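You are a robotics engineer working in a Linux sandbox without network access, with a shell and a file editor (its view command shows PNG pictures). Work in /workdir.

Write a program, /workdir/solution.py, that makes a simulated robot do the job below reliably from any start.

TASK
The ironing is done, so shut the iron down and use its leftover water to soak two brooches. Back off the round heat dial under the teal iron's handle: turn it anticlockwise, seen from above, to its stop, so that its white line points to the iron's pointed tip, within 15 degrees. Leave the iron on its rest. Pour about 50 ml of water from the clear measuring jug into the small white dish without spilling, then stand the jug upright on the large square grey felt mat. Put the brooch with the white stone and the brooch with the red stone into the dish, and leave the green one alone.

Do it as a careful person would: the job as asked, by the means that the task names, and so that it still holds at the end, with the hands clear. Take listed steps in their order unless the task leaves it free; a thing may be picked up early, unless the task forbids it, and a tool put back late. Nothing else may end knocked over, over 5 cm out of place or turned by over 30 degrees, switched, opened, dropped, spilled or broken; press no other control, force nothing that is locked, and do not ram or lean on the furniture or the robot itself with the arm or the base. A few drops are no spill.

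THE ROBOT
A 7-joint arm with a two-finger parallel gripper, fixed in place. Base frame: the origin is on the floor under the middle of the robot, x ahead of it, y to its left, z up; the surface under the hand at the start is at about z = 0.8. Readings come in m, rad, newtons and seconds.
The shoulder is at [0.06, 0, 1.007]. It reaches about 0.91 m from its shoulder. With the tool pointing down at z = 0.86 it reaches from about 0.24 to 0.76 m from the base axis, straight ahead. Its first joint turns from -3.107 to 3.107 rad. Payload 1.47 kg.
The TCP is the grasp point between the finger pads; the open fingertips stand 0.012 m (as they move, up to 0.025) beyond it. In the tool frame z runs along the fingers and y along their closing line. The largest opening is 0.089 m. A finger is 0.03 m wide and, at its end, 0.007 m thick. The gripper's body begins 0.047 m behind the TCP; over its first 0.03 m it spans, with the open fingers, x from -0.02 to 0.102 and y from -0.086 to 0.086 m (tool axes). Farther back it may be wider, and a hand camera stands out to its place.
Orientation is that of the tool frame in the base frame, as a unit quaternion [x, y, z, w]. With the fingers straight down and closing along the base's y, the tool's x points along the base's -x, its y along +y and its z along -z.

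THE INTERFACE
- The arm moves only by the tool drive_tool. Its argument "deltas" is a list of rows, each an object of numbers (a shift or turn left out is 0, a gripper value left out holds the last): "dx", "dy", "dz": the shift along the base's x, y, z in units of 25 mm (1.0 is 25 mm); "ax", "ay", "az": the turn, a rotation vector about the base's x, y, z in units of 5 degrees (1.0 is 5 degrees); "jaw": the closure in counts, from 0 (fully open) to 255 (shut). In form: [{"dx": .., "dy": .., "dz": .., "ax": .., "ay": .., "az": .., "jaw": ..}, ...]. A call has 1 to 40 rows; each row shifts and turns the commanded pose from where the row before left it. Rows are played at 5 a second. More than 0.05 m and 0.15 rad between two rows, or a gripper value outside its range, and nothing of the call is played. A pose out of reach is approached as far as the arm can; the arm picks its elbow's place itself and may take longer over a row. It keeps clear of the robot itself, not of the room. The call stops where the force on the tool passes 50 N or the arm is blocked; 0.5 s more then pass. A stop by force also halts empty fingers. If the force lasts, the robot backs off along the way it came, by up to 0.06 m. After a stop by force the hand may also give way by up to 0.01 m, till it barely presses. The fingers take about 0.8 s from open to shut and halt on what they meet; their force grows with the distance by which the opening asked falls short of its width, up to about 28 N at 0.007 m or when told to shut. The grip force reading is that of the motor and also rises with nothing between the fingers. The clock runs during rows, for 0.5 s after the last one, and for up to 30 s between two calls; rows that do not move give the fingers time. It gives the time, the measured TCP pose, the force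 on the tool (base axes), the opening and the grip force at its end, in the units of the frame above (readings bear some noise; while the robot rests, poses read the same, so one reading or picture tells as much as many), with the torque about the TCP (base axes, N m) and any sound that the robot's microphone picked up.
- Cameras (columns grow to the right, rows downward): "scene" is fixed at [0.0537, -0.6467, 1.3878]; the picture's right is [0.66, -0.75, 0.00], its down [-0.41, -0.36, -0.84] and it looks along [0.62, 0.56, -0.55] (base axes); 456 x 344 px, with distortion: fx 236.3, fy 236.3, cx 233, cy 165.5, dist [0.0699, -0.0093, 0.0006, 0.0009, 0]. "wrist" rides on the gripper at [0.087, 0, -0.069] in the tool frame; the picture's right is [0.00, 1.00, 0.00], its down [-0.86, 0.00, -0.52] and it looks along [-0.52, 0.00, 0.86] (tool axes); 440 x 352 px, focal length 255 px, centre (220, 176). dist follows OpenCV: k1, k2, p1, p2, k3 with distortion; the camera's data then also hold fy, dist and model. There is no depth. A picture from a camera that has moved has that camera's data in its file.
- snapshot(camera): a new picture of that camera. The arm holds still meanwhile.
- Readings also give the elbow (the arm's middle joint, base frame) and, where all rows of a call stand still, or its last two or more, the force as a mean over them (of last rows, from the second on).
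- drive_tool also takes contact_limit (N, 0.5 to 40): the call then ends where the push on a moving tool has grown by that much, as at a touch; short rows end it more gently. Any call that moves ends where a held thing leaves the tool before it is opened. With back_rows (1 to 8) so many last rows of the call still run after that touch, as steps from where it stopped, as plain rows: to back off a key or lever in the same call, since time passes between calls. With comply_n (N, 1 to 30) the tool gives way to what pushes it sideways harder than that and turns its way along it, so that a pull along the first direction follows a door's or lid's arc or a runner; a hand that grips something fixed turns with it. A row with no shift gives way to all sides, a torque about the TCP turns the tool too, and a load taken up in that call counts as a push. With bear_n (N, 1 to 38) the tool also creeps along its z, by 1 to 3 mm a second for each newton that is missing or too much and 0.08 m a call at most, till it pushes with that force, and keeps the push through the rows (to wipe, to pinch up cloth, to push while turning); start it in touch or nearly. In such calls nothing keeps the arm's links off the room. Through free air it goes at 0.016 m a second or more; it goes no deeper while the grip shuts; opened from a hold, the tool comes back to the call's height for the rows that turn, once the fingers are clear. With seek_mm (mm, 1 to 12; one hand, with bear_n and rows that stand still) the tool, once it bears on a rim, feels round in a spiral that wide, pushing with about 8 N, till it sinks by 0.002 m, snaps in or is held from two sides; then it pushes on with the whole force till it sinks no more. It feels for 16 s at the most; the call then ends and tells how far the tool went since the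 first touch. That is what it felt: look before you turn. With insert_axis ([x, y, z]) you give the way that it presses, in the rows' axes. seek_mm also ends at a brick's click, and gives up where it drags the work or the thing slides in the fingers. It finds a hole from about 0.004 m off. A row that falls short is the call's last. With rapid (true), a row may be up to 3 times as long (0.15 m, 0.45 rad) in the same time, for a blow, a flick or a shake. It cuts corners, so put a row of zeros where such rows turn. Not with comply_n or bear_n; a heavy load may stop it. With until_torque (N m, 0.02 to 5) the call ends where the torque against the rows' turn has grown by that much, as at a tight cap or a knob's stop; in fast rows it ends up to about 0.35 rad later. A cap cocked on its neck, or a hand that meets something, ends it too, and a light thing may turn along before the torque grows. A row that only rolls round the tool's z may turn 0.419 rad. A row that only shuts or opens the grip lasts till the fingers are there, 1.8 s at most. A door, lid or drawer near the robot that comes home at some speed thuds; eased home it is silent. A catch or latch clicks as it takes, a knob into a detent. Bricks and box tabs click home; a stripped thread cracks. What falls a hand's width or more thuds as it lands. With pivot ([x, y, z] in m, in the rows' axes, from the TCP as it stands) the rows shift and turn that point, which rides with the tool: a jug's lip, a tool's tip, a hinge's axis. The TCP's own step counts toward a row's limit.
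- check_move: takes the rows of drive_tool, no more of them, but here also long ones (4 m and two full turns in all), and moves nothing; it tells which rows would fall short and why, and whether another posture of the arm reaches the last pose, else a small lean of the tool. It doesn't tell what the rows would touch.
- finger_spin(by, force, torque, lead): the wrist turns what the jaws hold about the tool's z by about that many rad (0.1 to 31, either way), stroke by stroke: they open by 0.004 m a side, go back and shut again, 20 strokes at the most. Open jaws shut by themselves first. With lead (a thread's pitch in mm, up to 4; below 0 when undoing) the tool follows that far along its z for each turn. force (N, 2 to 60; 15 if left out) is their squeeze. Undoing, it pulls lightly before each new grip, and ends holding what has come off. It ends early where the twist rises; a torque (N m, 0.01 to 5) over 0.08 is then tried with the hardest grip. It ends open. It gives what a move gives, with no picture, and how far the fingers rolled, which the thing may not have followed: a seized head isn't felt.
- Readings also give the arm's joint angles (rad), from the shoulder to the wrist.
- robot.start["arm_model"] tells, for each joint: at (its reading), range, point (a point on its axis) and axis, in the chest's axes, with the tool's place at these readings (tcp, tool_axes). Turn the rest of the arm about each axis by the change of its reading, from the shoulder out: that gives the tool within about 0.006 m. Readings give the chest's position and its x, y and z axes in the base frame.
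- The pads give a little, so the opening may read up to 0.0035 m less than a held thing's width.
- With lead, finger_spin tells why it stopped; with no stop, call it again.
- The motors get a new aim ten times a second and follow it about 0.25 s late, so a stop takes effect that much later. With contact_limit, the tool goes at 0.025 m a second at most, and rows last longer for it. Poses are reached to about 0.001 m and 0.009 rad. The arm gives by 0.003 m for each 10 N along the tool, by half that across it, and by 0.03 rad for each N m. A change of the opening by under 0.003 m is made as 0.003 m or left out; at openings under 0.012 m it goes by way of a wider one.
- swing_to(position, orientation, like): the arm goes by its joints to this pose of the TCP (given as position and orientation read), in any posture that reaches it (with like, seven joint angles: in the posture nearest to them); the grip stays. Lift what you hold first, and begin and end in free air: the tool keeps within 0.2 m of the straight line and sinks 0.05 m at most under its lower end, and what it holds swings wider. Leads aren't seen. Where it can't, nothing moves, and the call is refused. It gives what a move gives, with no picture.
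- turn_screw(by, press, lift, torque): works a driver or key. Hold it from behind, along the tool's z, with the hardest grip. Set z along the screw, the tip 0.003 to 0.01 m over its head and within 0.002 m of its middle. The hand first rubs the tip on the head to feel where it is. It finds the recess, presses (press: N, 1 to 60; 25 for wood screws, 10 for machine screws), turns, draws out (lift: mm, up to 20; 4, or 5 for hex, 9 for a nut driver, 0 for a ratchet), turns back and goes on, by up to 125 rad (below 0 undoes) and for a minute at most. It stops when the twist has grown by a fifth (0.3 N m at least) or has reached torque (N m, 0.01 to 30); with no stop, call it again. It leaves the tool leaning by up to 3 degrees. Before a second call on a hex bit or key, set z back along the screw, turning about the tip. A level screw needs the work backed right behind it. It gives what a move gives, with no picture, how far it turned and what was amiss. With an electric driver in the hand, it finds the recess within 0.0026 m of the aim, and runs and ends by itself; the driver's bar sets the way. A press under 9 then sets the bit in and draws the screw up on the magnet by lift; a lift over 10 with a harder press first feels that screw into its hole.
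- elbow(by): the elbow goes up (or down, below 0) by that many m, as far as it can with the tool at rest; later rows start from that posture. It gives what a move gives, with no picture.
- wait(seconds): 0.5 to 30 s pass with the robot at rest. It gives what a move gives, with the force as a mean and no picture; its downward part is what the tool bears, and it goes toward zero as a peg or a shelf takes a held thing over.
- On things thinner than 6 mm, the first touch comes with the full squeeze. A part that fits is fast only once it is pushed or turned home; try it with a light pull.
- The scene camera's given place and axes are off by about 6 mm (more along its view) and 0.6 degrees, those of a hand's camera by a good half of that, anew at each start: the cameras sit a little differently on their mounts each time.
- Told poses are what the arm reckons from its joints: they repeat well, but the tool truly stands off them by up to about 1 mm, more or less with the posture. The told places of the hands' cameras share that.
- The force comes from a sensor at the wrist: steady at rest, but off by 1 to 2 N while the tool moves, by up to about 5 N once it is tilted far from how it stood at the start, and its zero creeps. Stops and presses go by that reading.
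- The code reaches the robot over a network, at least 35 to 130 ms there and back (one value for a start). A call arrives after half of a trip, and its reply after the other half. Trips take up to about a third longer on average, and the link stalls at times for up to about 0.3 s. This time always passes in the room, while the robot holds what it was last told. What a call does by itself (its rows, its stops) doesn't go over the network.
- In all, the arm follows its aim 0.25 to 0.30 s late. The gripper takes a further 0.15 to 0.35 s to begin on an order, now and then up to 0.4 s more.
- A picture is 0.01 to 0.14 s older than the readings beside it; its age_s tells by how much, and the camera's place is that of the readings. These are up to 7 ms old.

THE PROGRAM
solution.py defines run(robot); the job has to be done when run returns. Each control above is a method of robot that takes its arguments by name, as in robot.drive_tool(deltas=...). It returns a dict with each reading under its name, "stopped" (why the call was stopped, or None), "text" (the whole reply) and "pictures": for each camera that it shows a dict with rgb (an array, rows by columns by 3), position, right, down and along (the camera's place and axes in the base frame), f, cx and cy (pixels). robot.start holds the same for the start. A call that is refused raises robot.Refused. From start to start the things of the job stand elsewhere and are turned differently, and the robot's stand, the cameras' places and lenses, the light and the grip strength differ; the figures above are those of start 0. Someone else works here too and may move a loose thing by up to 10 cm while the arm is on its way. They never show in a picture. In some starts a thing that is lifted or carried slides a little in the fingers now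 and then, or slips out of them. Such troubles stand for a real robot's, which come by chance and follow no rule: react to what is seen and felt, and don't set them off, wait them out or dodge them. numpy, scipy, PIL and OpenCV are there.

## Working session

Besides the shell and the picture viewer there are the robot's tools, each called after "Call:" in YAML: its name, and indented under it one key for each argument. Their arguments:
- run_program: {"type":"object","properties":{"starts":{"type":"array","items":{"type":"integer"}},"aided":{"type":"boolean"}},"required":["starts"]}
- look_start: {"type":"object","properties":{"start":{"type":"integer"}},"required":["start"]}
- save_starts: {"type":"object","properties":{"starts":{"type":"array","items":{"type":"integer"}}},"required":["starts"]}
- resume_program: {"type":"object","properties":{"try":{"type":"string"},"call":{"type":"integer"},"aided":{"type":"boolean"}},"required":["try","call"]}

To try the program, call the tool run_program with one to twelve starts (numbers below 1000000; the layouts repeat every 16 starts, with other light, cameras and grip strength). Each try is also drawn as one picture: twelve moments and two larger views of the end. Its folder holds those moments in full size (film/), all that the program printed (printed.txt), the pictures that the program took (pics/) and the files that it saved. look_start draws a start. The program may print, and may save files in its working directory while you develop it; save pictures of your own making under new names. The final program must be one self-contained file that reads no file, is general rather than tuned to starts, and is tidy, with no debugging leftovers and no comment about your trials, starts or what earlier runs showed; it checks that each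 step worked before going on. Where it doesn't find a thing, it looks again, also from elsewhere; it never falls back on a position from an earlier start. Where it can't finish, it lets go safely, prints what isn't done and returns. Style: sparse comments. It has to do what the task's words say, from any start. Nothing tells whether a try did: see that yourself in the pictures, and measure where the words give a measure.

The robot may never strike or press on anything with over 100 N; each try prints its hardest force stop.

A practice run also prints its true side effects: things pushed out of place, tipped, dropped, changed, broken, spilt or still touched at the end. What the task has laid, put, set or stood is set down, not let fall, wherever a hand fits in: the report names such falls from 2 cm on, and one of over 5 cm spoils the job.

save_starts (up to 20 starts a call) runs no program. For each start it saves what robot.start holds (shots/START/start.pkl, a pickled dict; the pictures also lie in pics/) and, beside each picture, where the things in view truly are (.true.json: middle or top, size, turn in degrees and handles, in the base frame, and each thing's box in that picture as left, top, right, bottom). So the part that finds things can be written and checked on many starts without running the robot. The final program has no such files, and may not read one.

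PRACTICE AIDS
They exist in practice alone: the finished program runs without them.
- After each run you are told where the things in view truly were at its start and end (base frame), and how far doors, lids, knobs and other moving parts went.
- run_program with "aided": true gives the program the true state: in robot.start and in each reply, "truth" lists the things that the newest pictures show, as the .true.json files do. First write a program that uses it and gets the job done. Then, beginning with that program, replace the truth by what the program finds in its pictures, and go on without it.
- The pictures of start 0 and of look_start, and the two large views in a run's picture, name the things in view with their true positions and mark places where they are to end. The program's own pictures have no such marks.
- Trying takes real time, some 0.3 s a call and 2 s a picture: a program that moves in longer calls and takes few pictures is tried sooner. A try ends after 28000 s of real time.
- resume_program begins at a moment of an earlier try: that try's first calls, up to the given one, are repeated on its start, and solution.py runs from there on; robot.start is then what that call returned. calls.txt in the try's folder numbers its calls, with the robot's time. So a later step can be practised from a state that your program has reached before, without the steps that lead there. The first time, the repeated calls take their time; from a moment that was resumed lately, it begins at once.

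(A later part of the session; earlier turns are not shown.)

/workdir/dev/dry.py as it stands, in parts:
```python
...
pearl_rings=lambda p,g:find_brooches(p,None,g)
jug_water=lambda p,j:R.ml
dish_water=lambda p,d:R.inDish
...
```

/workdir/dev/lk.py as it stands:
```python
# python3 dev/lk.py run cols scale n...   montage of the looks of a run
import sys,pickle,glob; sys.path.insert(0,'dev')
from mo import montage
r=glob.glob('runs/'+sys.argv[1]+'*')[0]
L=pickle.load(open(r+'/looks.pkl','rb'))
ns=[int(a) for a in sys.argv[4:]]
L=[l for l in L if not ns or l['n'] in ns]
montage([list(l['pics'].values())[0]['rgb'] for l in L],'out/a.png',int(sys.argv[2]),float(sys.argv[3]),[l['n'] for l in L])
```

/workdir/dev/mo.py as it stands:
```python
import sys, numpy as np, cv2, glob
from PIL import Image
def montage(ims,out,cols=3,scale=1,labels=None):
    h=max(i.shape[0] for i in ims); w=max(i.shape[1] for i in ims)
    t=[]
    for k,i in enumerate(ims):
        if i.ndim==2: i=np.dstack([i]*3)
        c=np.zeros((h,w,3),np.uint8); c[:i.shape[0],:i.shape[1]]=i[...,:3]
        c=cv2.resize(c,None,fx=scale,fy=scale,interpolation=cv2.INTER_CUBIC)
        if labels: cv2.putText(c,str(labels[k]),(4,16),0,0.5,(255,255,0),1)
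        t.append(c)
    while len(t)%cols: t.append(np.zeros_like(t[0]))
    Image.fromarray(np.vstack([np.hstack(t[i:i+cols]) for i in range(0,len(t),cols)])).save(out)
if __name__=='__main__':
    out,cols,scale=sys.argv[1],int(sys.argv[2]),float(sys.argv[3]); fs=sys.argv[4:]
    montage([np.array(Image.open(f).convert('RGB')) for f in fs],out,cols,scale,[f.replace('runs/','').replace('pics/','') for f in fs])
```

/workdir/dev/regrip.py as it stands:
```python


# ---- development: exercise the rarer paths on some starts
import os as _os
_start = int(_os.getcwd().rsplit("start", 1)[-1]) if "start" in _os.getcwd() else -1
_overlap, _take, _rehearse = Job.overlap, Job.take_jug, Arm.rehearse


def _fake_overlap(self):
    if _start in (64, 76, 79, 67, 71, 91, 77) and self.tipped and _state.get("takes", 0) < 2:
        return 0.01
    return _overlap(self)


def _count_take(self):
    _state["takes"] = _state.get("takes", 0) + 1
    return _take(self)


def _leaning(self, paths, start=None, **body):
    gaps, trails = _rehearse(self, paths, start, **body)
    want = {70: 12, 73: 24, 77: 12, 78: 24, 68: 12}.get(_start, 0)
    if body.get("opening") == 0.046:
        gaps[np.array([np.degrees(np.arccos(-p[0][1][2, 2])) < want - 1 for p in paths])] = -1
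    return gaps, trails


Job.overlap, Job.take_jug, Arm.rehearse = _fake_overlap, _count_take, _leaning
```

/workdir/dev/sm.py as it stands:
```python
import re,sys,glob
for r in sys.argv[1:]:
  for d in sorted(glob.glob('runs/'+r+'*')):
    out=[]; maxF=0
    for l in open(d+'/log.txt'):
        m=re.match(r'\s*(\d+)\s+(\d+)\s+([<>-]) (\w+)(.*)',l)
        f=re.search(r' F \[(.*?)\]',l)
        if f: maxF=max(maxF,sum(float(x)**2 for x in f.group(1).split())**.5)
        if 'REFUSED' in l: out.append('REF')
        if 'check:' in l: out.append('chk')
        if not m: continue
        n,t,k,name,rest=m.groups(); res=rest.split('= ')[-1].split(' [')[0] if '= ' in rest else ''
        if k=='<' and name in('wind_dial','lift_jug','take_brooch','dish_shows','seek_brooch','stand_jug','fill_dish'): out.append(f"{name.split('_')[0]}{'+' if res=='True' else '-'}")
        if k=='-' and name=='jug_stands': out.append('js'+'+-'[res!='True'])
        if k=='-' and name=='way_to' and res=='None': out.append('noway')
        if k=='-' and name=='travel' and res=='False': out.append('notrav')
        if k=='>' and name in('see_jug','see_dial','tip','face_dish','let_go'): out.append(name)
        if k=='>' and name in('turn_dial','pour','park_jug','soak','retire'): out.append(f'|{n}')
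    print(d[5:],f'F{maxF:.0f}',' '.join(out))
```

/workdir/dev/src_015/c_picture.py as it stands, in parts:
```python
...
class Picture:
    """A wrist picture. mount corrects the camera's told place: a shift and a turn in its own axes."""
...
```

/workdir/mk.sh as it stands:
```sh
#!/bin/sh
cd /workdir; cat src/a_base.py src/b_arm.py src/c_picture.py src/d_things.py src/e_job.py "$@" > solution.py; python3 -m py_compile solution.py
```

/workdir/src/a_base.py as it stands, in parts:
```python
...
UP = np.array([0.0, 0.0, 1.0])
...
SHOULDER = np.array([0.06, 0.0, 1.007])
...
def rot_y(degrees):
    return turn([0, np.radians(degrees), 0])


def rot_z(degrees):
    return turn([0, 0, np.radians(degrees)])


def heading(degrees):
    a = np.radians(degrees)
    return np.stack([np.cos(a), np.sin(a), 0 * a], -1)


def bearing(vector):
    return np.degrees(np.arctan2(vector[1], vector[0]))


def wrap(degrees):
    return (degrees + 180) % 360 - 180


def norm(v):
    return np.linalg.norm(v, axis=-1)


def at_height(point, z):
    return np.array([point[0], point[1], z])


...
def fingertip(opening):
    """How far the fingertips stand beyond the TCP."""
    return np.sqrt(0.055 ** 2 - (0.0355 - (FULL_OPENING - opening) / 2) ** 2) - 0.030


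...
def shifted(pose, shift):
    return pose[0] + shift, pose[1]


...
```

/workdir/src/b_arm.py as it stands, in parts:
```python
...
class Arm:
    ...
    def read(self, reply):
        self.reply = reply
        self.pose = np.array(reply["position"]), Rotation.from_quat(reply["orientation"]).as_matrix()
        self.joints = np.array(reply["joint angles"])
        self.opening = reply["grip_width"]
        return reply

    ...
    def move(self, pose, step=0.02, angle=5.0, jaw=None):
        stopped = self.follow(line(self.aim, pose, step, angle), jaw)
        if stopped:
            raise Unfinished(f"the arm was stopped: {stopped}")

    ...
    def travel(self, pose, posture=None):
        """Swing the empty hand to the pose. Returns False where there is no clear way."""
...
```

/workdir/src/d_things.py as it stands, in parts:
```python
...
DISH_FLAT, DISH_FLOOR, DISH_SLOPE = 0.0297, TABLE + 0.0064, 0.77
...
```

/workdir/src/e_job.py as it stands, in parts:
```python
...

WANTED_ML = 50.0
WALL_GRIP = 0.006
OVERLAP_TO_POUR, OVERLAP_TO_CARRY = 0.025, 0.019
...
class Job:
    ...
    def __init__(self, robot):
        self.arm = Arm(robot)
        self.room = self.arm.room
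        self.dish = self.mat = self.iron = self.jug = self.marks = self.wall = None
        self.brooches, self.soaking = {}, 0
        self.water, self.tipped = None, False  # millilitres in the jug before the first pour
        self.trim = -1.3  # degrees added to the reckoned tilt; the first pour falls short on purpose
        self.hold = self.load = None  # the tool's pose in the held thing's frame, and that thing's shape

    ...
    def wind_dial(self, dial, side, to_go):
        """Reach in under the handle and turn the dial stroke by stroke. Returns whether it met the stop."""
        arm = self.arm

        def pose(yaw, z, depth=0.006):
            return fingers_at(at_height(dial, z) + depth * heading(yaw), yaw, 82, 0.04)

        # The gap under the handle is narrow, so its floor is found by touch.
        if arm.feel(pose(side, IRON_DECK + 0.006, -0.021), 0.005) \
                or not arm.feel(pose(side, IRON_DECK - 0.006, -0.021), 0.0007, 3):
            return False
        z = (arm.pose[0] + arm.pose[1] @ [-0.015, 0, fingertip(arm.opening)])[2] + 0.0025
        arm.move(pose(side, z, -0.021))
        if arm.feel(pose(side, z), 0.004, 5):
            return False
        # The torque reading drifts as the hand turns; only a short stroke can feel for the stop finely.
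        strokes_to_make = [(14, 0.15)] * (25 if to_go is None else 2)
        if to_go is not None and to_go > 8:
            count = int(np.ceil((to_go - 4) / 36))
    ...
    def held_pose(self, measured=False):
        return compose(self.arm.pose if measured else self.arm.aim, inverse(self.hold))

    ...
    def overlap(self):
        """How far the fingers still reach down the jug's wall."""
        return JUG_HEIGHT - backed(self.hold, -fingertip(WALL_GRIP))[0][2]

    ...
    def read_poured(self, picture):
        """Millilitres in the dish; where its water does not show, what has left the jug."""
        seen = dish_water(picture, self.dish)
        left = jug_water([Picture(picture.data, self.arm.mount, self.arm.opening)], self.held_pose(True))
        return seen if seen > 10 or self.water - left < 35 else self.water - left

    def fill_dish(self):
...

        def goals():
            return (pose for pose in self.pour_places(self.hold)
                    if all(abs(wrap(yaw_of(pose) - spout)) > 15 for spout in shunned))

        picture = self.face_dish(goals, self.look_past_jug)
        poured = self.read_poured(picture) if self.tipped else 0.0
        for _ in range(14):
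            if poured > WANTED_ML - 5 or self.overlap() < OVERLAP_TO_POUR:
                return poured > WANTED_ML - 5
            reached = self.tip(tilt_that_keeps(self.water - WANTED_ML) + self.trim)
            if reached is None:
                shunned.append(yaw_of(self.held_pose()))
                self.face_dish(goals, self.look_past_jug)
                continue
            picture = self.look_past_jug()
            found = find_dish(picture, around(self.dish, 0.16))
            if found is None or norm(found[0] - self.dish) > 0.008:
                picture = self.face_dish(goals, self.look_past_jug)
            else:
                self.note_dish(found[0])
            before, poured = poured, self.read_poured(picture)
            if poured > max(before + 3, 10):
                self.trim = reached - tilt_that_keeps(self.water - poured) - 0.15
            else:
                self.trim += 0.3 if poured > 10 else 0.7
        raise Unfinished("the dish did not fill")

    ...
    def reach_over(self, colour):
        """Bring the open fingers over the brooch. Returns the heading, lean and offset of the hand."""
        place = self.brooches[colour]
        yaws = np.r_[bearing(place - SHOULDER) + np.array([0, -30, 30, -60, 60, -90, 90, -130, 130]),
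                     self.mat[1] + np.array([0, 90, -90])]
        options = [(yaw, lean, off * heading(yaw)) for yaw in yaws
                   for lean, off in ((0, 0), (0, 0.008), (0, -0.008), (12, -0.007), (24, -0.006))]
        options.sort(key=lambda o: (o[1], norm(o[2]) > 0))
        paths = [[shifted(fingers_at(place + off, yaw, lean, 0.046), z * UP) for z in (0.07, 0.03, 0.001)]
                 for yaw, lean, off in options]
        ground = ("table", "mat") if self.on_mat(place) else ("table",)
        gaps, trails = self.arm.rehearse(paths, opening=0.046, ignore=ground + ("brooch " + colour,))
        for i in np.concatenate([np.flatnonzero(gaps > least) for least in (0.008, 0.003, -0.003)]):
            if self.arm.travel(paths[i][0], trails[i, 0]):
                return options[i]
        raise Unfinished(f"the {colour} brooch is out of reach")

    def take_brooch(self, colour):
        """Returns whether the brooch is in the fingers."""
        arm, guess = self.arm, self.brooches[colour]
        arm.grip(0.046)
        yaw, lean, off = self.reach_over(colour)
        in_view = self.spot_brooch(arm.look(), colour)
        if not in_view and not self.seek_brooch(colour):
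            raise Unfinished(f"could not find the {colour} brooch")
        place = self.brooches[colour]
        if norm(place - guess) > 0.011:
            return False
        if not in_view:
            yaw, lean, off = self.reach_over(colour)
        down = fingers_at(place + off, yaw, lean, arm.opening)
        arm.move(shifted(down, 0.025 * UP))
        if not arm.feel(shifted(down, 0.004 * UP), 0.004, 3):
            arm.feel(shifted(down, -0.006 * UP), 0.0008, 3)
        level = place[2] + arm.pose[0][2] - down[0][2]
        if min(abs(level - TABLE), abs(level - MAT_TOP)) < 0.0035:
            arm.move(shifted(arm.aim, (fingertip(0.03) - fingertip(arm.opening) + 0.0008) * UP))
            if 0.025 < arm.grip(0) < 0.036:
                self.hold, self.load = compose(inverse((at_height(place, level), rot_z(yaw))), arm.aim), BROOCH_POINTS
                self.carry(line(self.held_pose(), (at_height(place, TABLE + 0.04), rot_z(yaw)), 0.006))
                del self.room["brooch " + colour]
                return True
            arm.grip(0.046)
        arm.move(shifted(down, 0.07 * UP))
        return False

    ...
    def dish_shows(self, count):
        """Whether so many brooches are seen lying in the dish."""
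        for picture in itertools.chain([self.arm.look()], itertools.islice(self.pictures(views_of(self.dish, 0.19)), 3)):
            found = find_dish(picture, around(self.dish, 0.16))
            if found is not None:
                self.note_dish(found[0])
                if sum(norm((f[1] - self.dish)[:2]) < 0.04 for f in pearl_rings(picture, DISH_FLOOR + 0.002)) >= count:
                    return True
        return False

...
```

View /workdir/out/a.png

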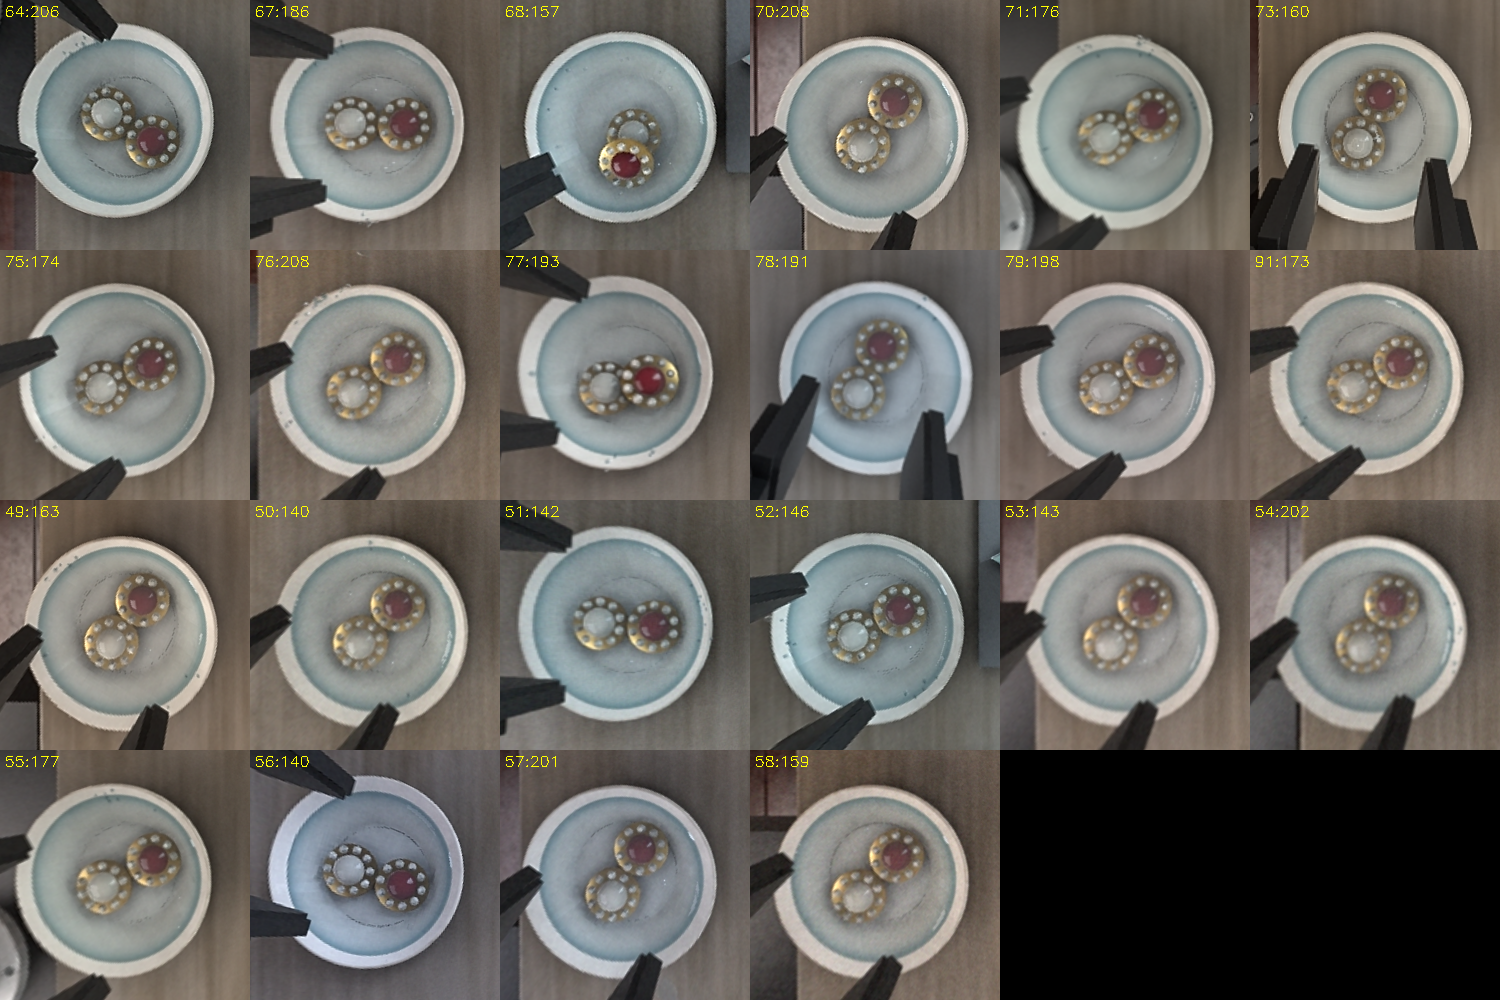

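```bash
cd /workdir; python3 - <<'EOF'
def sub(f,a,b):
    s=open(f).read(); assert s.count(a)==1,(f,a,s.count(a)); open(f,'w').write(s.replace(a,b))
E='src/e_job.py'
sub(E,"self.water - poured) - 0.15","self.water - poured) - 0.27")
sub(E,"""            if poured > WANTED_ML - 5 or self.overlap() < OVERLAP_TO_POUR:
                return poured > WANTED_ML - 5""","""            if poured > ENOUGH_ML or self.overlap() < OVERLAP_TO_POUR:
                return poured > ENOUGH_ML""")
sub(E,"WANTED_ML = 50.0\n","WANTED_ML, ENOUGH_ML = 50.0, 44.5\n")
sub(E,"""        \"\"\"Millilitres in the dish; where its water does not show, what has left the jug.\"\"\"
        seen = dish_water(picture, self.dish)
        left = jug_water([Picture(picture.data, self.arm.mount, self.arm.opening)], self.held_pose(True))
        return seen if seen > 10 or self.water - left < 35 else self.water - left
""","""        \"\"\"Millilitres in the dish; where none show even after a full tilt, what has left the jug.\"\"\"
        seen = dish_water(picture, self.dish)
        if seen > 0 or self.trim < 0:
            return seen
        gone = self.water - jug_water([Picture(picture.data, self.arm.mount, self.arm.opening)], self.held_pose(True))
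        return gone if gone > 40 else 0.0
""")
sub(E,"""        options = [(yaw, lean, off * heading(yaw)) for yaw in yaws
                   for lean, off in ((0, 0), (0, 0.008), (0, -0.008), (12, -0.007), (24, -0.006))]
        options.sort(key=lambda o: (o[1], norm(o[2]) > 0))
""","""        stances = (0, 0), (0, 0.008), (0, -0.008), (6, -0.005), (12, -0.004), (24, -0.003)
        options = [(yaw, lean, off * heading(yaw)) for lean, off in stances for yaw in yaws]
""")
sub(E,"""        for i in np.concatenate([np.flatnonzero(gaps > least) for least in (0.008, 0.003, -0.003)]):
            if self.arm.travel(paths[i][0], trails[i, 0]):
""","""        costs = [lean / 6 + np.interp(gap, [-0.003, 0.003, 0.008], [6, 1, 0]) for (_, lean, _), gap in zip(options, gaps)]
        for i in np.argsort(costs, kind="stable"):
            if gaps[i] > -0.003 and self.arm.travel(paths[i][0], trails[i, 0]):
""")
sub(E,"""            arm.move(shifted(arm.aim, (fingertip(0.03) - fingertip(arm.opening) + 0.0008) * UP))
""","""            # The fingertips sink as they close, and only the brooch's thin edge gives a firm hold.
            arm.move(shifted(arm.aim, (fingertip(0.03) - fingertip(arm.opening) + (0 if lean else 0.0008)) * UP))
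""")
sub(E,"""        arm = self.arm

        def spot(axes):
            aside = heading(bearing(axes[:, 0])) * (0.015 if self.soaking else -0.015)
            return at_height(self.dish, DISH_FLOOR + 0.007) + aside, axes

        def goals():
            poses = [(self.dish + 0.02 * UP, rot_z(bearing(self.dish - SHOULDER)) @ rot_y(lean) @ rot_z(a))
""","""        arm, out = self.arm, bearing(self.dish - SHOULDER)
        taken = out if self.taken_side is None else self.taken_side

        def spot(axes):
            along = heading(bearing(axes[:, 0]))
            return at_height(self.dish, DISH_FLOOR + 0.007) - np.copysign(0.015, along @ heading(taken)) * along, axes

        def goals():
            poses = [(self.dish + 0.02 * UP, rot_z(out) @ rot_y(lean) @ rot_z(wrap(2 * (taken - out)) / 2 + a))
""")
sub(E,"""                if sum(norm((f[1] - self.dish)[:2]) < 0.04 for f in pearl_rings(picture, DISH_FLOOR + 0.002)) >= count:
                    return True
""","""                offsets = [(f[1] - self.dish)[:2] for f in pearl_rings(picture, DISH_FLOOR + 0.002)]
                inside = [offset for offset in offsets if norm(offset) < 0.04]
                if len(inside) >= count:
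                    self.taken_side = bearing(inside[0])
                    return True
""")
sub(E,"""        self.brooches, self.soaking = {}, 0
""","""        self.brooches, self.soaking, self.taken_side = {}, 0, None
""")
sub('dev/regrip.py',"(64, 76, 79, 67, 71, 91, 77)","()")
sub('dev/regrip.py',"{70: 12, 73: 24, 77: 12, 78: 24, 68: 12}","{80: 6, 81: 12, 82: 24, 83: 6, 84: 12, 85: 24, 86: 12, 87: 12}")
sub('dev/regrip.py',"np.arccos(-p[0][1][2, 2])","np.arccos(min(1, -p[0][1][2, 2]))")
EOF
OMP_NUM_THREADS=1 timeout 400 python3 dev/dry2.py "[(k%16,k) for k in range(200,296)]" > out/dry2.txt 2>&1; grep -c "^ok" out/dry2.txt; grep -v "^ok" out/dry2.txt | cut -c1-300; ./mk.sh dev/wrap.py dev/regrip.py
```

```text
95
BAD 9 281 dish[0.32 0.31] red[0.55 0.04] dish 46 maxh 0.045 calls 135 4s    MISS [0.0021] [0.4873 0.3952 1.0121] [ 0.6616  0.9652  0.2023  0.4329 -0.0685  2.0996 -0.0793] [-0.3105 -0.1697 -0.9353]
   MISS [0.007] [0.488  0.3955 1.0141] [ 0.6464  0.8594  0.1791  0.6241 -0.0383  2.0116 -0.0823] [-0.3105 -0.1697 -0.9353]
```

Call:
run_program:
  starts: [80,81,82,83,84,85,86,87,88,89,90,92]
  aided: true

```text
start 80: the program ran to its end; ended at 439 s after 278 calls; force stops 0; side effects: none; picture: runs/020_start80/film.png
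truly, at the start (base frame, m): iron heat dial middle [0.665, 0.24, 0.885], turned to 170.0 degrees (shut 0.0, open 270.0); measuring jug middle [0.613, 0.455, 0.872], turned -93.0 degrees; trinket dish middle [0.268, -0.125, 0.812], turned 97.0 degrees; pressing mat top [0.743, -0.16, 0.811], turned -90.0 degrees; hijab brooch middle [0.713, 0.04, 0.817], turned -90.0 degrees; hijab brooch middle [0.543, 0.06, 0.817], turned -90.0 degrees
truly, at the end (base frame, m): iron heat dial middle [0.664, 0.24, 0.885], turned to 0.4 degrees (shut 0.0, open 270.0); measuring jug middle [0.595, -0.234, 0.884], turned 92.0 degrees; trinket dish middle [0.268, -0.125, 0.812], turned 97.0 degrees; pressing mat top [0.743, -0.16, 0.811], turned -90.0 degrees; hijab brooch middle [0.264, -0.123, 0.814], turned 132.0 degrees; hijab brooch middle [0.251, -0.138, 0.819], turned -69.0 degrees; iron middle [0.649, 0.239, 0.882], turned 0.0 degrees
truly, parts that move: iron heat dial turns from 0 (shut) to 270 (open) degrees: 170 at the start, 0 to 170.2 on the way, 0.4 at the end; water spray trigger turns from 0 (shut) to 20 (open) degrees: -0 at the start, -0 to -0 on the way, -0 at the end; middle table drawer slides from 0 (shut) to 300 (open) mm: 0 at the start, 0 to 0 on the way, 0 at the end; left table drawer slides from 0 (shut) to 300 (open) mm: 0 at the start, 0 to 0 on the way, 0 at the end
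calls 278 time 439.0 poured [15, 39, 45]

start 81: the program ran to its end; ended at 280 s after 143 calls; force stops 0; side effects: none; picture: runs/020_start81/film.png
truly, at the start (base frame, m): iron heat dial middle [0.665, 0.29, 0.885], turned to 170.0 degrees (shut 0.0, open 270.0); measuring jug middle [0.589, 0.497, 0.872], turned -30.0 degrees; trinket dish middle [0.262, 0.321, 0.812], turned 173.0 degrees; pressing mat top [0.717, -0.097, 0.811], turned -90.0 degrees; hijab brooch middle [0.687, 0.103, 0.817], turned -90.0 degrees; hijab brooch middle [0.517, 0.123, 0.817], turned -90.0 degrees; iron middle [0.65, 0.29, 0.882], turned 0.0 degrees; iron rest middle [0.65, 0.29, 0.803], turned -90.0 degrees; left table drawer middle [0.388, 0.212, 0.676], slid to 0.0 (shut 0.0, open 0.3)
truly, at the end (base frame, m): iron heat dial middle [0.665, 0.29, 0.885], turned to 0.7 degrees (shut 0.0, open 270.0); measuring jug middle [0.561, -0.201, 0.884], turned -112.0 degrees; trinket dish middle [0.262, 0.321, 0.812], turned 173.0 degrees
truly, parts that move: iron heat dial turns from 0 (shut) to 270 (open) degrees: 170 at the start, 0 to 170.8 on the way, 0.7 at the end; left table drawer slides from 0 (shut) to 300 (open) mm: 0 at the start, 0 to 0 on the way, 0 at the end; water spray trigger turns from 0 (shut) to 20 (open) degrees: -0 at the start, -0 to -0 on the way, -0 at the end; middle table drawer slides from 0 (shut) to 300 (open) mm: 0 at the start, 0 to 0 on the way, 0 at the end
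calls 143 time 279.7 poured [32, 47]

start 82: the program ran to its end; ended at 388 s after 196 calls; force stops 0; side effects: none; picture: runs/020_start82/film.png
truly, at the start (base frame, m): iron heat dial middle [0.665, 0.29, 0.885], turned to 170.0 degrees (shut 0.0, open 270.0); measuring jug middle [0.557, 0.487, 0.872], turned -48.0 degrees; trinket dish middle [0.347, 0.315, 0.812], turned -156.0 degrees; pressing mat top [0.681, -0.11, 0.811], turned -90.0 degrees; hijab brooch middle [0.651, 0.09, 0.817], turned -90.0 degrees; hijab brooch middle [0.481, 0.11, 0.817], turned -90.0 degrees; iron middle [0.65, 0.29, 0.882], turned 0.0 degrees; iron rest middle [0.65, 0.29, 0.803], turned -90.0 degrees; left table drawer middle [0.388, 0.212, 0.676], slid to 0.0 (shut 0.0, open 0.3)
truly, at the end (base frame, m): iron heat dial middle [0.664, 0.29, 0.885], turned to 0.4 degrees (shut 0.0, open 270.0); measuring jug middle [0.517, -0.199, 0.884], turned 179.0 degrees; trinket dish middle [0.347, 0.315, 0.812], turned -156.0 degrees; pressing mat top [0.681, -0.11, 0.811], turned -90.0 degrees; hijab brooch middle [0.371, 0.299, 0.818], turned 82.0 degrees
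truly, parts that move: iron heat dial turns from 0 (shut) to 270 (open) degrees: 170 at the start, 0 to 170.1 on the way, 0.4 at the end; left table drawer slides from 0 (shut) to 300 (open) mm: 0 at the start, 0 to 0 on the way, 0 at the end; water spray trigger turns from 0 (shut) to 20 (open) degrees: -0 at the start, -0 to -0 on the way, -0 at the end; middle table drawer slides from 0 (shut) to 300 (open) mm: 0 at the start, 0 to 0 on the way, 0 at the end
calls 196 time 387.8 poured [33, 43, 47]

start 83: the program ran to its end; ended at 378 s after 169 calls; force stops 0; side effects: none; picture: runs/020_start83/film.png
truly, at the start (base frame, m): iron heat dial middle [0.665, 0.19, 0.885], turned to 170.0 degrees (shut 0.0, open 270.0); measuring jug middle [0.562, 0.376, 0.872], turned -167.0 degrees; trinket dish middle [0.297, -0.014, 0.812], turned 147.0 degrees; pressing mat top [0.692, -0.21, 0.811], turned -90.0 degrees; hijab brooch middle [0.662, -0.01, 0.817], turned -90.0 degrees; hijab brooch middle [0.492, 0.01, 0.817], turned -90.0 degrees; iron middle [0.65, 0.19, 0.882], turned 0.0 degrees; iron rest middle [0.65, 0.19, 0.803], turned -90.0 degrees
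truly, at the end (base frame, m): iron heat dial middle [0.664, 0.187, 0.885], turned to 0.5 degrees (shut 0.0, open 270.0); measuring jug middle [0.562, 0.376, 0.872], turned -167.0 degrees; trinket dish middle [0.297, -0.014, 0.812], turned 147.0 degrees; pressing mat top [0.692, -0.21, 0.811], turned -90.0 degrees; hijab brooch middle [0.492, 0.01, 0.817], turned -90.0 degrees; iron middle [0.65, 0.186, 0.882], turned 2.0 degrees; iron rest middle [0.65, 0.188, 0.803], turned -90.0 degrees
truly, parts that move: iron heat dial turns from 0 (shut) to 270 (open) degrees: 170 at the start, -0 to 170.8 on the way, 0.5 at the end; left table drawer slides from 0 (shut) to 300 (open) mm: 0 at the start, 0 to 0 on the way, 0 at the end; water spray trigger turns from 0 (shut) to 20 (open) degrees: -0 at the start, -0 to -0 on the way, -0 at the end
Stopped: the dial is not at its stop. Not done: turn the dial off; pour 50 ml; stand the jug on the mat; soak the white brooch; soak the red brooch; clear the hand
calls 169 time 378.2 poured None

start 84: the program ran to its end; ended at 244 s after 129 calls; force stops 0; side effects: none; picture: runs/020_start84/film.png
truly, at the start (base frame, m): iron heat dial middle [0.665, 0.24, 0.885], turned to 170.0 degrees (shut 0.0, open 270.0); measuring jug middle [0.63, 0.432, 0.872], turned -91.0 degrees; trinket dish middle [0.44, 0.2, 0.812], turned 92.0 degrees; pressing mat top [0.692, -0.16, 0.811], turned -90.0 degrees; hijab brooch middle [0.662, 0.04, 0.817], turned -90.0 degrees; hijab brooch middle [0.492, 0.06, 0.817], turned -90.0 degrees; pressing mat middle [0.692, -0.16, 0.806], turned -90.0 degrees; hijab brooch middle [0.722, -0.22, 0.817], turned -90.0 degrees; middle table drawer middle [0.388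, -0.375, 0.676], slid to 0.0 (shut 0.0, open 0.3)
truly, at the end (base frame, m): iron heat dial middle [0.664, 0.24, 0.885], turned to 0.6 degrees (shut 0.0, open 270.0); measuring jug middle [0.531, -0.248, 0.884], turned 179.0 degrees; trinket dish middle [0.44, 0.2, 0.812], turned 92.0 degrees; pressing mat top [0.692, -0.16, 0.811], turned -90.0 degrees; iron middle [0.649, 0.24, 0.882], turned 0.0 degrees
truly, parts that move: iron heat dial turns from 0 (shut) to 270 (open) degrees: 170 at the start, 0 to 170.1 on the way, 0.6 at the end; middle table drawer slides from 0 (shut) to 300 (open) mm: 0 at the start, 0 to 0 on the way, 0 at the end; water spray trigger turns from 0 (shut) to 20 (open) degrees: -0 at the start, -0 to -0 on the way, -0 at the end; left table drawer slides from 0 (shut) to 300 (open) mm: 0 at the start, 0 to 0 on the way, 0 at the end
calls 129 time 244.0 poured [47]

start 85: the program ran to its end; ended at 375 s after 203 calls; force stops 0; side effects: none; picture: runs/020_start85/film.png
truly, at the start (base frame, m): iron heat dial middle [0.665, 0.24, 0.885], turned to 170.0 degrees (shut 0.0, open 270.0); measuring jug middle [0.613, 0.42, 0.872], turned -81.0 degrees; trinket dish middle [0.266, 0.257, 0.812], turned -125.0 degrees; pressing mat top [0.735, -0.16, 0.811], turned -90.0 degrees; hijab brooch middle [0.705, 0.04, 0.817], turned -90.0 degrees; hijab brooch middle [0.535, 0.06, 0.817], turned -90.0 degrees; pressing mat middle [0.735, -0.16, 0.806], turned -90.0 degrees
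truly, at the end (base frame, m): iron heat dial middle [0.664, 0.239, 0.885], turned to 0.6 degrees (shut 0.0, open 270.0); measuring jug middle [0.579, -0.265, 0.884], turned -121.0 degrees; trinket dish middle [0.266, 0.257, 0.812], turned -125.0 degrees; pressing mat top [0.735, -0.16, 0.811], turned -90.0 degrees; hijab brooch middle [0.333, 0.237, 0.805], turned 153.0 degrees; iron middle [0.65, 0.239, 0.882], turned 0.0 degrees
truly, parts that move: iron heat dial turns from 0 (shut) to 270 (open) degrees: 170 at the start, -0 to 171.9 on the way, 0.6 at the end; water spray trigger turns from 0 (shut) to 20 (open) degrees: -0 at the start, -0 to -0 on the way, -0 at the end
calls 203 time 375.0 poured [27, 45]

start 86: the program ran to its end; ended at 365 s after 205 calls; force stops 0; side effects: none; picture: runs/020_start86/film.png
truly, at the start (base frame, m): iron heat dial middle [0.665, 0.24, 0.885], turned to 170.0 degrees (shut 0.0, open 270.0); measuring jug middle [0.659, 0.402, 0.872], turned -3.0 degrees; trinket dish middle [0.254, 0.297, 0.812], turned -76.0 degrees; pressing mat top [0.717, -0.125, 0.811], turned -90.0 degrees; hijab brooch middle [0.687, 0.075, 0.817], turned -90.0 degrees; hijab brooch middle [0.517, 0.095, 0.817], turned -90.0 degrees
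truly, at the end (base frame, m): iron heat dial middle [0.663, 0.24, 0.885], turned to 0.3 degrees (shut 0.0, open 270.0); measuring jug middle [0.572, -0.226, 0.884], turned -70.0 degrees; trinket dish middle [0.254, 0.297, 0.812], turned -76.0 degrees; pressing mat top [0.717, -0.125, 0.811], turned -90.0 degrees; iron middle [0.648, 0.24, 0.882], turned 0.0 degrees
truly, parts that move: iron heat dial turns from 0 (shut) to 270 (open) degrees: 170 at the start, 0 to 170.2 on the way, 0.3 at the end; water spray trigger turns from 0 (shut) to 20 (open) degrees: -0 at the start, -0 to -0 on the way, -0 at the end; left table drawer slides from 0 (shut) to 300 (open) mm: 0 at the start, 0 to 0 on the way, 0 at the end; middle table drawer slides from 0 (shut) to 300 (open) mm: 0 at the start, 0 to 0 on the way, 0 at the end
calls 205 time 365.2 poured [41, 51]

start 87: the program ran to its end; ended at 301 s after 168 calls; force stops 0; side effects: none; picture: runs/020_start87/film.png
truly, at the start (base frame, m): iron heat dial middle [0.665, 0.24, 0.885], turned to 170.0 degrees (shut 0.0, open 270.0); measuring jug middle [0.458, 0.443, 0.872], turned -141.0 degrees; trinket dish middle [0.257, 0.109, 0.812], turned -173.0 degrees; pressing mat top [0.717, -0.126, 0.811], turned -90.0 degrees; hijab brooch middle [0.517, 0.094, 0.817], turned -90.0 degrees
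truly, at the end (base frame, m): iron heat dial middle [0.664, 0.239, 0.885], turned to 0.4 degrees (shut 0.0, open 270.0); measuring jug middle [0.566, -0.23, 0.884], turned -107.0 degrees; trinket dish middle [0.257, 0.109, 0.812], turned -173.0 degrees; pressing mat top [0.717, -0.126, 0.811], turned -90.0 degrees; hijab brooch middle [0.396, 0.105, 0.805], turned -175.0 degrees; iron middle [0.649, 0.239, 0.882], turned 0.0 degrees
truly, parts that move: iron heat dial turns from 0 (shut) to 270 (open) degrees: 170 at the start, 0 to 170.2 on the way, 0.4 at the end; water spray trigger turns from 0 (shut) to 20 (open) degrees: -0 at the start, -0 to -0 on the way, -0 at the end; left table drawer slides from 0 (shut) to 300 (open) mm: 0 at the start, 0 to 0 on the way, 0 at the end; middle table drawer slides from 0 (shut) to 300 (open) mm: 0 at the start, 0 to 0 on the way, 0 at the end
Stopped: could not find the red brooch. Not done: soak the red brooch; clear the hand
calls 168 time 301.3 poured [45]

start 88: the program ran to its end; ended at 332 s after 163 calls; force stops 0; side effects: none; picture: runs/020_start88/film.png
truly, at the start (base frame, m): iron heat dial middle [0.665, 0.24, 0.885], turned to 170.0 degrees (shut 0.0, open 270.0); measuring jug middle [0.48, 0.451, 0.872], turned 1.0 degrees; trinket dish middle [0.318, -0.079, 0.812], turned -115.0 degrees; pressing mat top [0.717, -0.127, 0.811], turned -90.0 degrees; hijab brooch middle [0.687, 0.073, 0.817], turned -90.0 degrees; hijab brooch middle [0.517, 0.093, 0.817], turned -90.0 degrees
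truly, at the end (base frame, m): iron heat dial middle [0.664, 0.24, 0.885], turned to 0.7 degrees (shut 0.0, open 270.0); measuring jug middle [0.568, -0.233, 0.884], turned 90.0 degrees; trinket dish middle [0.319, -0.078, 0.812], turned -113.0 degrees; pressing mat top [0.717, -0.127, 0.811], turned -90.0 degrees; iron middle [0.65, 0.239, 0.882], turned 0.0 degrees
truly, parts that move: iron heat dial turns from 0 (shut) to 270 (open) degrees: 170 at the start, 0 to 170.4 on the way, 0.7 at the end; water spray trigger turns from 0 (shut) to 20 (open) degrees: -0 at the start, -0 to -0 on the way, -0 at the end; left table drawer slides from 0 (shut) to 300 (open) mm: 0 at the start, 0 to 0 on the way, 0 at the end; middle table drawer slides from 0 (shut) to 300 (open) mm: 0 at the start, 0 to 0 on the way, 0 at the end
calls 163 time 332.1 poured [32, 41, 48]

start 89: the program ran to its end; ended at 301 s after 151 calls; force stops 0; side effects: none; picture: runs/020_start89/film.png
truly, at the start (base frame, m): iron heat dial middle [0.665, 0.29, 0.885], turned to 170.0 degrees (shut 0.0, open 270.0); measuring jug middle [0.656, 0.488, 0.872], turned 163.0 degrees; trinket dish middle [0.276, 0.296, 0.812], turned -132.0 degrees; pressing mat top [0.696, -0.11, 0.811], turned -90.0 degrees; hijab brooch middle [0.666, 0.09, 0.817], turned -90.0 degrees; hijab brooch middle [0.496, 0.11, 0.817], turned -90.0 degrees; iron middle [0.65, 0.29, 0.882], turned 0.0 degrees
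truly, at the end (base frame, m): iron heat dial middle [0.665, 0.29, 0.885], turned to 0.5 degrees (shut 0.0, open 270.0); measuring jug middle [0.548, -0.219, 0.884], turned -91.0 degrees; trinket dish middle [0.276, 0.296, 0.812], turned -133.0 degrees; pressing mat top [0.696, -0.11, 0.811], turned -90.0 degrees
truly, parts that move: iron heat dial turns from 0 (shut) to 270 (open) degrees: 170 at the start, -0 to 170.1 on the way, 0.5 at the end; water spray trigger turns from 0 (shut) to 20 (open) degrees: -0 at the start, -0 to -0 on the way, -0 at the end
calls 151 time 301.4 poured [27, 52]

start 90: the program ran to its end; ended at 289 s after 145 calls; force stops 0; side effects: none; picture: runs/020_start90/film.png
truly, at the start (base frame, m): iron heat dial middle [0.665, 0.24, 0.885], turned to 170.0 degrees (shut 0.0, open 270.0); measuring jug middle [0.558, 0.443, 0.872], turned -136.0 degrees; trinket dish middle [0.259, 0.211, 0.812], turned -103.0 degrees; pressing mat top [0.682, -0.16, 0.811], turned -90.0 degrees; hijab brooch middle [0.652, 0.04, 0.817], turned -90.0 degrees; hijab brooch middle [0.482, 0.06, 0.817], turned -90.0 degrees
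truly, at the end (base frame, m): iron heat dial middle [0.663, 0.24, 0.885], turned to 0.7 degrees (shut 0.0, open 270.0); measuring jug middle [0.529, -0.263, 0.884], turned -99.0 degrees; trinket dish middle [0.259, 0.211, 0.812], turned -104.0 degrees; pressing mat top [0.682, -0.16, 0.811], turned -90.0 degrees; iron middle [0.648, 0.24, 0.882], turned 0.0 degrees
truly, parts that move: iron heat dial turns from 0 (shut) to 270 (open) degrees: 170 at the start, 0 to 170.6 on the way, 0.7 at the end; water spray trigger turns from 0 (shut) to 20 (open) degrees: -0 at the start, -0 to -0 on the way, -0 at the end
calls 145 time 288.5 poured [35, 52]

start 92: the program ran to its end; ended at 255 s after 131 calls; force stops 0; side effects: none; picture: runs/020_start92/film.png
truly, at the start (base frame, m): iron heat dial middle [0.665, 0.19, 0.885], turned to 170.0 degrees (shut 0.0, open 270.0); measuring jug middle [0.596, 0.406, 0.872], turned -158.0 degrees; trinket dish middle [0.286, 0.164, 0.812], turned 52.0 degrees; pressing mat top [0.717, -0.173, 0.811], turned -90.0 degrees; hijab brooch middle [0.687, 0.027, 0.817], turned -90.0 degrees; hijab brooch middle [0.517, 0.047, 0.817], turned -90.0 degrees
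truly, at the end (base frame, m): iron heat dial middle [0.665, 0.19, 0.885], turned to 0.6 degrees (shut 0.0, open 270.0); measuring jug middle [0.57, -0.284, 0.884], turned -96.0 degrees; trinket dish middle [0.286, 0.164, 0.812], turned 52.0 degrees; pressing mat top [0.717, -0.173, 0.811], turned -90.0 degrees; iron middle [0.65, 0.19, 0.882], turned 0.0 degrees; iron rest middle [0.65, 0.19, 0.803], turned -90.0 degrees
truly, parts that move: iron heat dial turns from 0 (shut) to 270 (open) degrees: 170 at the start, 0 to 170.1 on the way, 0.6 at the end; water spray trigger turns from 0 (shut) to 20 (open) degrees: -0 at the start, -0 to -0 on the way, -0 at the end; left table drawer slides from 0 (shut) to 300 (open) mm: 0 at the start, 0 to 0 on the way, 0 at the end; middle table drawer slides from 0 (shut) to 300 (open) mm: 0 at the start, 0 to 0 on the way, 0 at the end
calls 131 time 255.3 poured [51]
```

```bash
cd /workdir; python3 dev/sm.py 020 | cut -c1-400; grep -E "find_dial|find_iron|wind_dial|see_dial|TRUTH" runs/020_start83/log.txt | cut -c1-200; python3 dev/lk.py 020_start83 3 1 $(grep -oP "find_dial <pic \K\d+" runs/020_start83/log.txt | head -6)
```

```text
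020_start80 F6 |6 see_dial wind+ |46 see_jug js+ js+ lift+ face_dish tip tip tip fill+ |118 js+ stand+ |131 seek+ take- take- take- take+ face_dish notrav notrav notrav REF REF REF REF REF REF notrav notrav dish- REF REF REF REF REF REF notrav REF REF REF REF REF REF notrav notrav seek- |216 take+ face_dish notrav notrav notrav REF REF REF REF REF REF notrav notrav dish- REF REF REF REF REF REF RE
020_start81 F10 |6 see_dial wind+ |46 see_jug js+ js+ lift+ face_dish tip tip fill+ |93 noway js+ stand+ |105 take+ face_dish dish+ |124 take+ face_dish dish+ |142
020_start82 F4 |6 see_dial wind+ |46 see_jug js+ js+ lift+ face_dish tip tip tip fill+ |107 js+ stand+ |120 take+ face_dish dish- seek+ take+ face_dish dish+ |162 take- seek+ take- take+ face_dish dish+ |195
020_start83 F7 |6 see_dial notrav wind- see_dial notrav wind+ see_dial notrav wind+ see_dial notrav wind+ see_dial notrav wind+ let_go |168
020_start84 F5 |6 see_dial wind+ |46 see_jug js+ js+ lift+ face_dish tip fill+ |81 js+ stand+ |92 take+ face_dish dish+ |110 take+ face_dish dish+ |128
020_start85 F8 |14 see_dial wind+ |54 see_jug js+ js+ lift+ face_dish tip tip fill+ |99 noway js+ stand+ |111 take+ face_dish notrav dish- notrav seek- |156 take+ face_dish notrav dish- notrav seek- |202
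020_start86 F5 |6 see_dial wind+ |48 see_jug js+ js+ lift+ face_dish tip tip fill+ |98 noway js+ stand+ |112 take- take- take+ face_dish dish+ |144 take- take- take+ face_dish dish+ |204
020_start87 F6 |8 see_dial wind+ |48 see_jug js+ js+ lift+ face_dish tip fill+ |82 js+ stand+ |94 take- take- take+ face_dish dish+ |126 take+ face_dish notrav seek- let_go |167
020_start88 F6 |8 see_dial wind+ |48 see_jug js+ js+ lift+ face_dish tip tip tip fill+ |117 js+ stand+ |128 take+ face_dish dish+ |145 take+ face_dish dish+ |162
020_start89 F5 |6 see_dial wind+ |48 see_jug notrav js+ js+ lift+ face_dish tip tip fill+ |103 js+ stand+ |115 take+ face_dish dish+ |133 take+ face_dish dish+ |150
020_start90 F5 |6 see_dial wind+ |46 see_jug js+ js+ lift+ face_dish tip tip fill+ |97 js+ stand+ |109 take+ face_dish dish+ |127 take+ face_dish dish+ |144
020_start92 F5 |6 see_dial wind+ |46 see_jug js+ js+ lift+ face_dish tip fill+ |80 js+ stand+ |94 take+ face_dish dish+ |112 take+ face_dish dish+ |130
  2     4    TRUTH: dial [0.665 0.19  0.885] now=170.0; jug [0.562 0.376 0.872] yaw=-167.0 tilt=0; dish [ 0.297 -0.014  0.812] yaw=147.0 tilt=0; brooch [0.492 0.01  0.817] yaw=-90.0 tilt=0
  4     5    TRUTH: brooch [ 0.662 -0.01   0.817] yaw=-90.0 tilt=0; brooch [ 0.722 -0.27   0.817] yaw=-90.0 tilt=0
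  6     8  - find_iron <pic 2> = None [0.0s]
  6     8  - find_iron <pic 4> = ([0.5155 0.1915 0.818 ], -179.6, 0.5791) [0.0s]
  6     8  - find_iron <pic 6> = ([0.8199 0.2094 0.818 ], 7.86, 0.7206) [0.0s]
  6     8  > see_dial
  8    17   - find_iron <pic 8> = ([0.8215 0.2103 0.818 ], 7.976, 0.7183) [0.0s]
 11    23   - find_dial <pic 11> [0.6739 0.1896 0.889 ] = ([0.6648 0.1894 0.889 ], 10) [0.1s]
 11    23  < see_dial = ([0.6648 0.1894 0.889 ], 10, 97.98) [0.2s]
 14    25  - find_dial <pic 14> [0.6648 0.1894 0.889 ] = ([0.6647 0.1898 0.889 ], 10) [0.1s]
 14    25  > wind_dial [0.6648 0.1896 0.889 ] 97.98 -2.024
 27    52  < wind_dial = False [0.1s]
 30    55    TRUTH: dial [0.665 0.19  0.885] now=143.4
 30    55  - find_dial <pic 30> [0.6648 0.1894 0.889 ] = ([0.6651 0.1893 0.889 ], 36) [0.1s]
 30    55  > see_dial
 33    61   - find_iron <pic 33> = ([0.8199 0.2096 0.818 ], 8.186, 0.7203) [0.0s]
 36    66   - find_dial <pic 36> [0.6724 0.1884 0.889 ] = ([0.665  0.1888 0.889 ], 36) [0.1s]
 36    66  < see_dial = ([0.665  0.1888 0.889 ], 36, 98.19) [0.2s]
 39    68  - find_dial <pic 39> [0.665  0.1888 0.889 ] = ([0.665  0.1892 0.889 ], 37) [0.1s]
 39    68  > wind_dial [0.665 0.189 0.889] 98.19 331.2
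 76   176  < wind_dial = True [0.2s]
 79   179    TRUTH: dial [0.664 0.188 0.885] now=0.5
 79   179  - find_dial <pic 79> [0.665  0.1888 0.889 ] = ([0.6645 0.1881 0.889 ], 183) [0.1s]
 79   179  > see_dial
 82   185   - find_iron <pic 82> = ([0.8197 0.2091 0.818 ], 8.61, 0.7196) [0.0s]
 85   190   - find_dial <pic 85> [0.6724 0.1868 0.889 ] = ([0.6642 0.1876 0.889 ], 181) [0.1s]
 85   190  < see_dial = ([0.6642 0.1876 0.889 ], 181, 98.61) [0.2s]
 88   193  - find_dial <pic 88> [0.6642 0.1876 0.889 ] = ([0.6643 0.1882 0.889 ], 180) [0.1s]
 88   193  > wind_dial [0.6642 0.1879 0.889 ] 98.61 188.6
105   240  < wind_dial = True [0.1s]
108   244  - find_dial <pic 108> [0.6642 0.1876 0.889 ] = ([0.664  0.1877 0.889 ], 182) [0.1s]
108   244  > see_dial
111   249   - find_iron <pic 111> = ([0.82  0.21  0.818], 9.24, 0.7201) [0.0s]
114   254   - find_dial <pic 114> [0.6729 0.1861 0.889 ] = ([0.664 0.187 0.889], 183) [0.1s]
114   254  < see_dial = ([0.664 0.187 0.889], 183, 99.24) [0.2s]
117   257  - find_dial <pic 117> [0.664 0.187 0.889] = ([0.6639 0.1879 0.889 ], 183) [0.1s]
117   257  > wind_dial [0.664  0.1874 0.889 ] 99.24 186.2
130   288  < wind_dial = True [0.1s]
133   292  - find_dial <pic 133> [0.664 0.187 0.889] = ([0.6645 0.1869 0.889 ], 182) [0.1s]
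133   292  > see_dial
136   297   - find_iron <pic 136> = ([0.8192 0.2093 0.818 ], 9.432, 0.7161) [0.0s]
139   302   - find_dial <pic 139> [0.6722 0.1849 0.889 ] = ([0.6644 0.187  0.889 ], 181) [0.1s]
139   302  < see_dial = ([0.6644 0.187  0.889 ], 181, 99.43) [0.2s]
142   305  - find_dial <pic 142> [0.6644 0.187  0.889 ] = ([0.6643 0.1874 0.889 ], 182) [0.1s]
142   305  > wind_dial [0.6643 0.1872 0.889 ] 99.43 187.4
163   367  < wind_dial = True [0.1s]
166   370    TRUTH: dial [0.664 0.187 0.885] now=0.5
166   370  - find_dial <pic 166> [0.6644 0.187  0.889 ] = ([0.6646 0.1865 0.889 ], 184) [0.1s]
```

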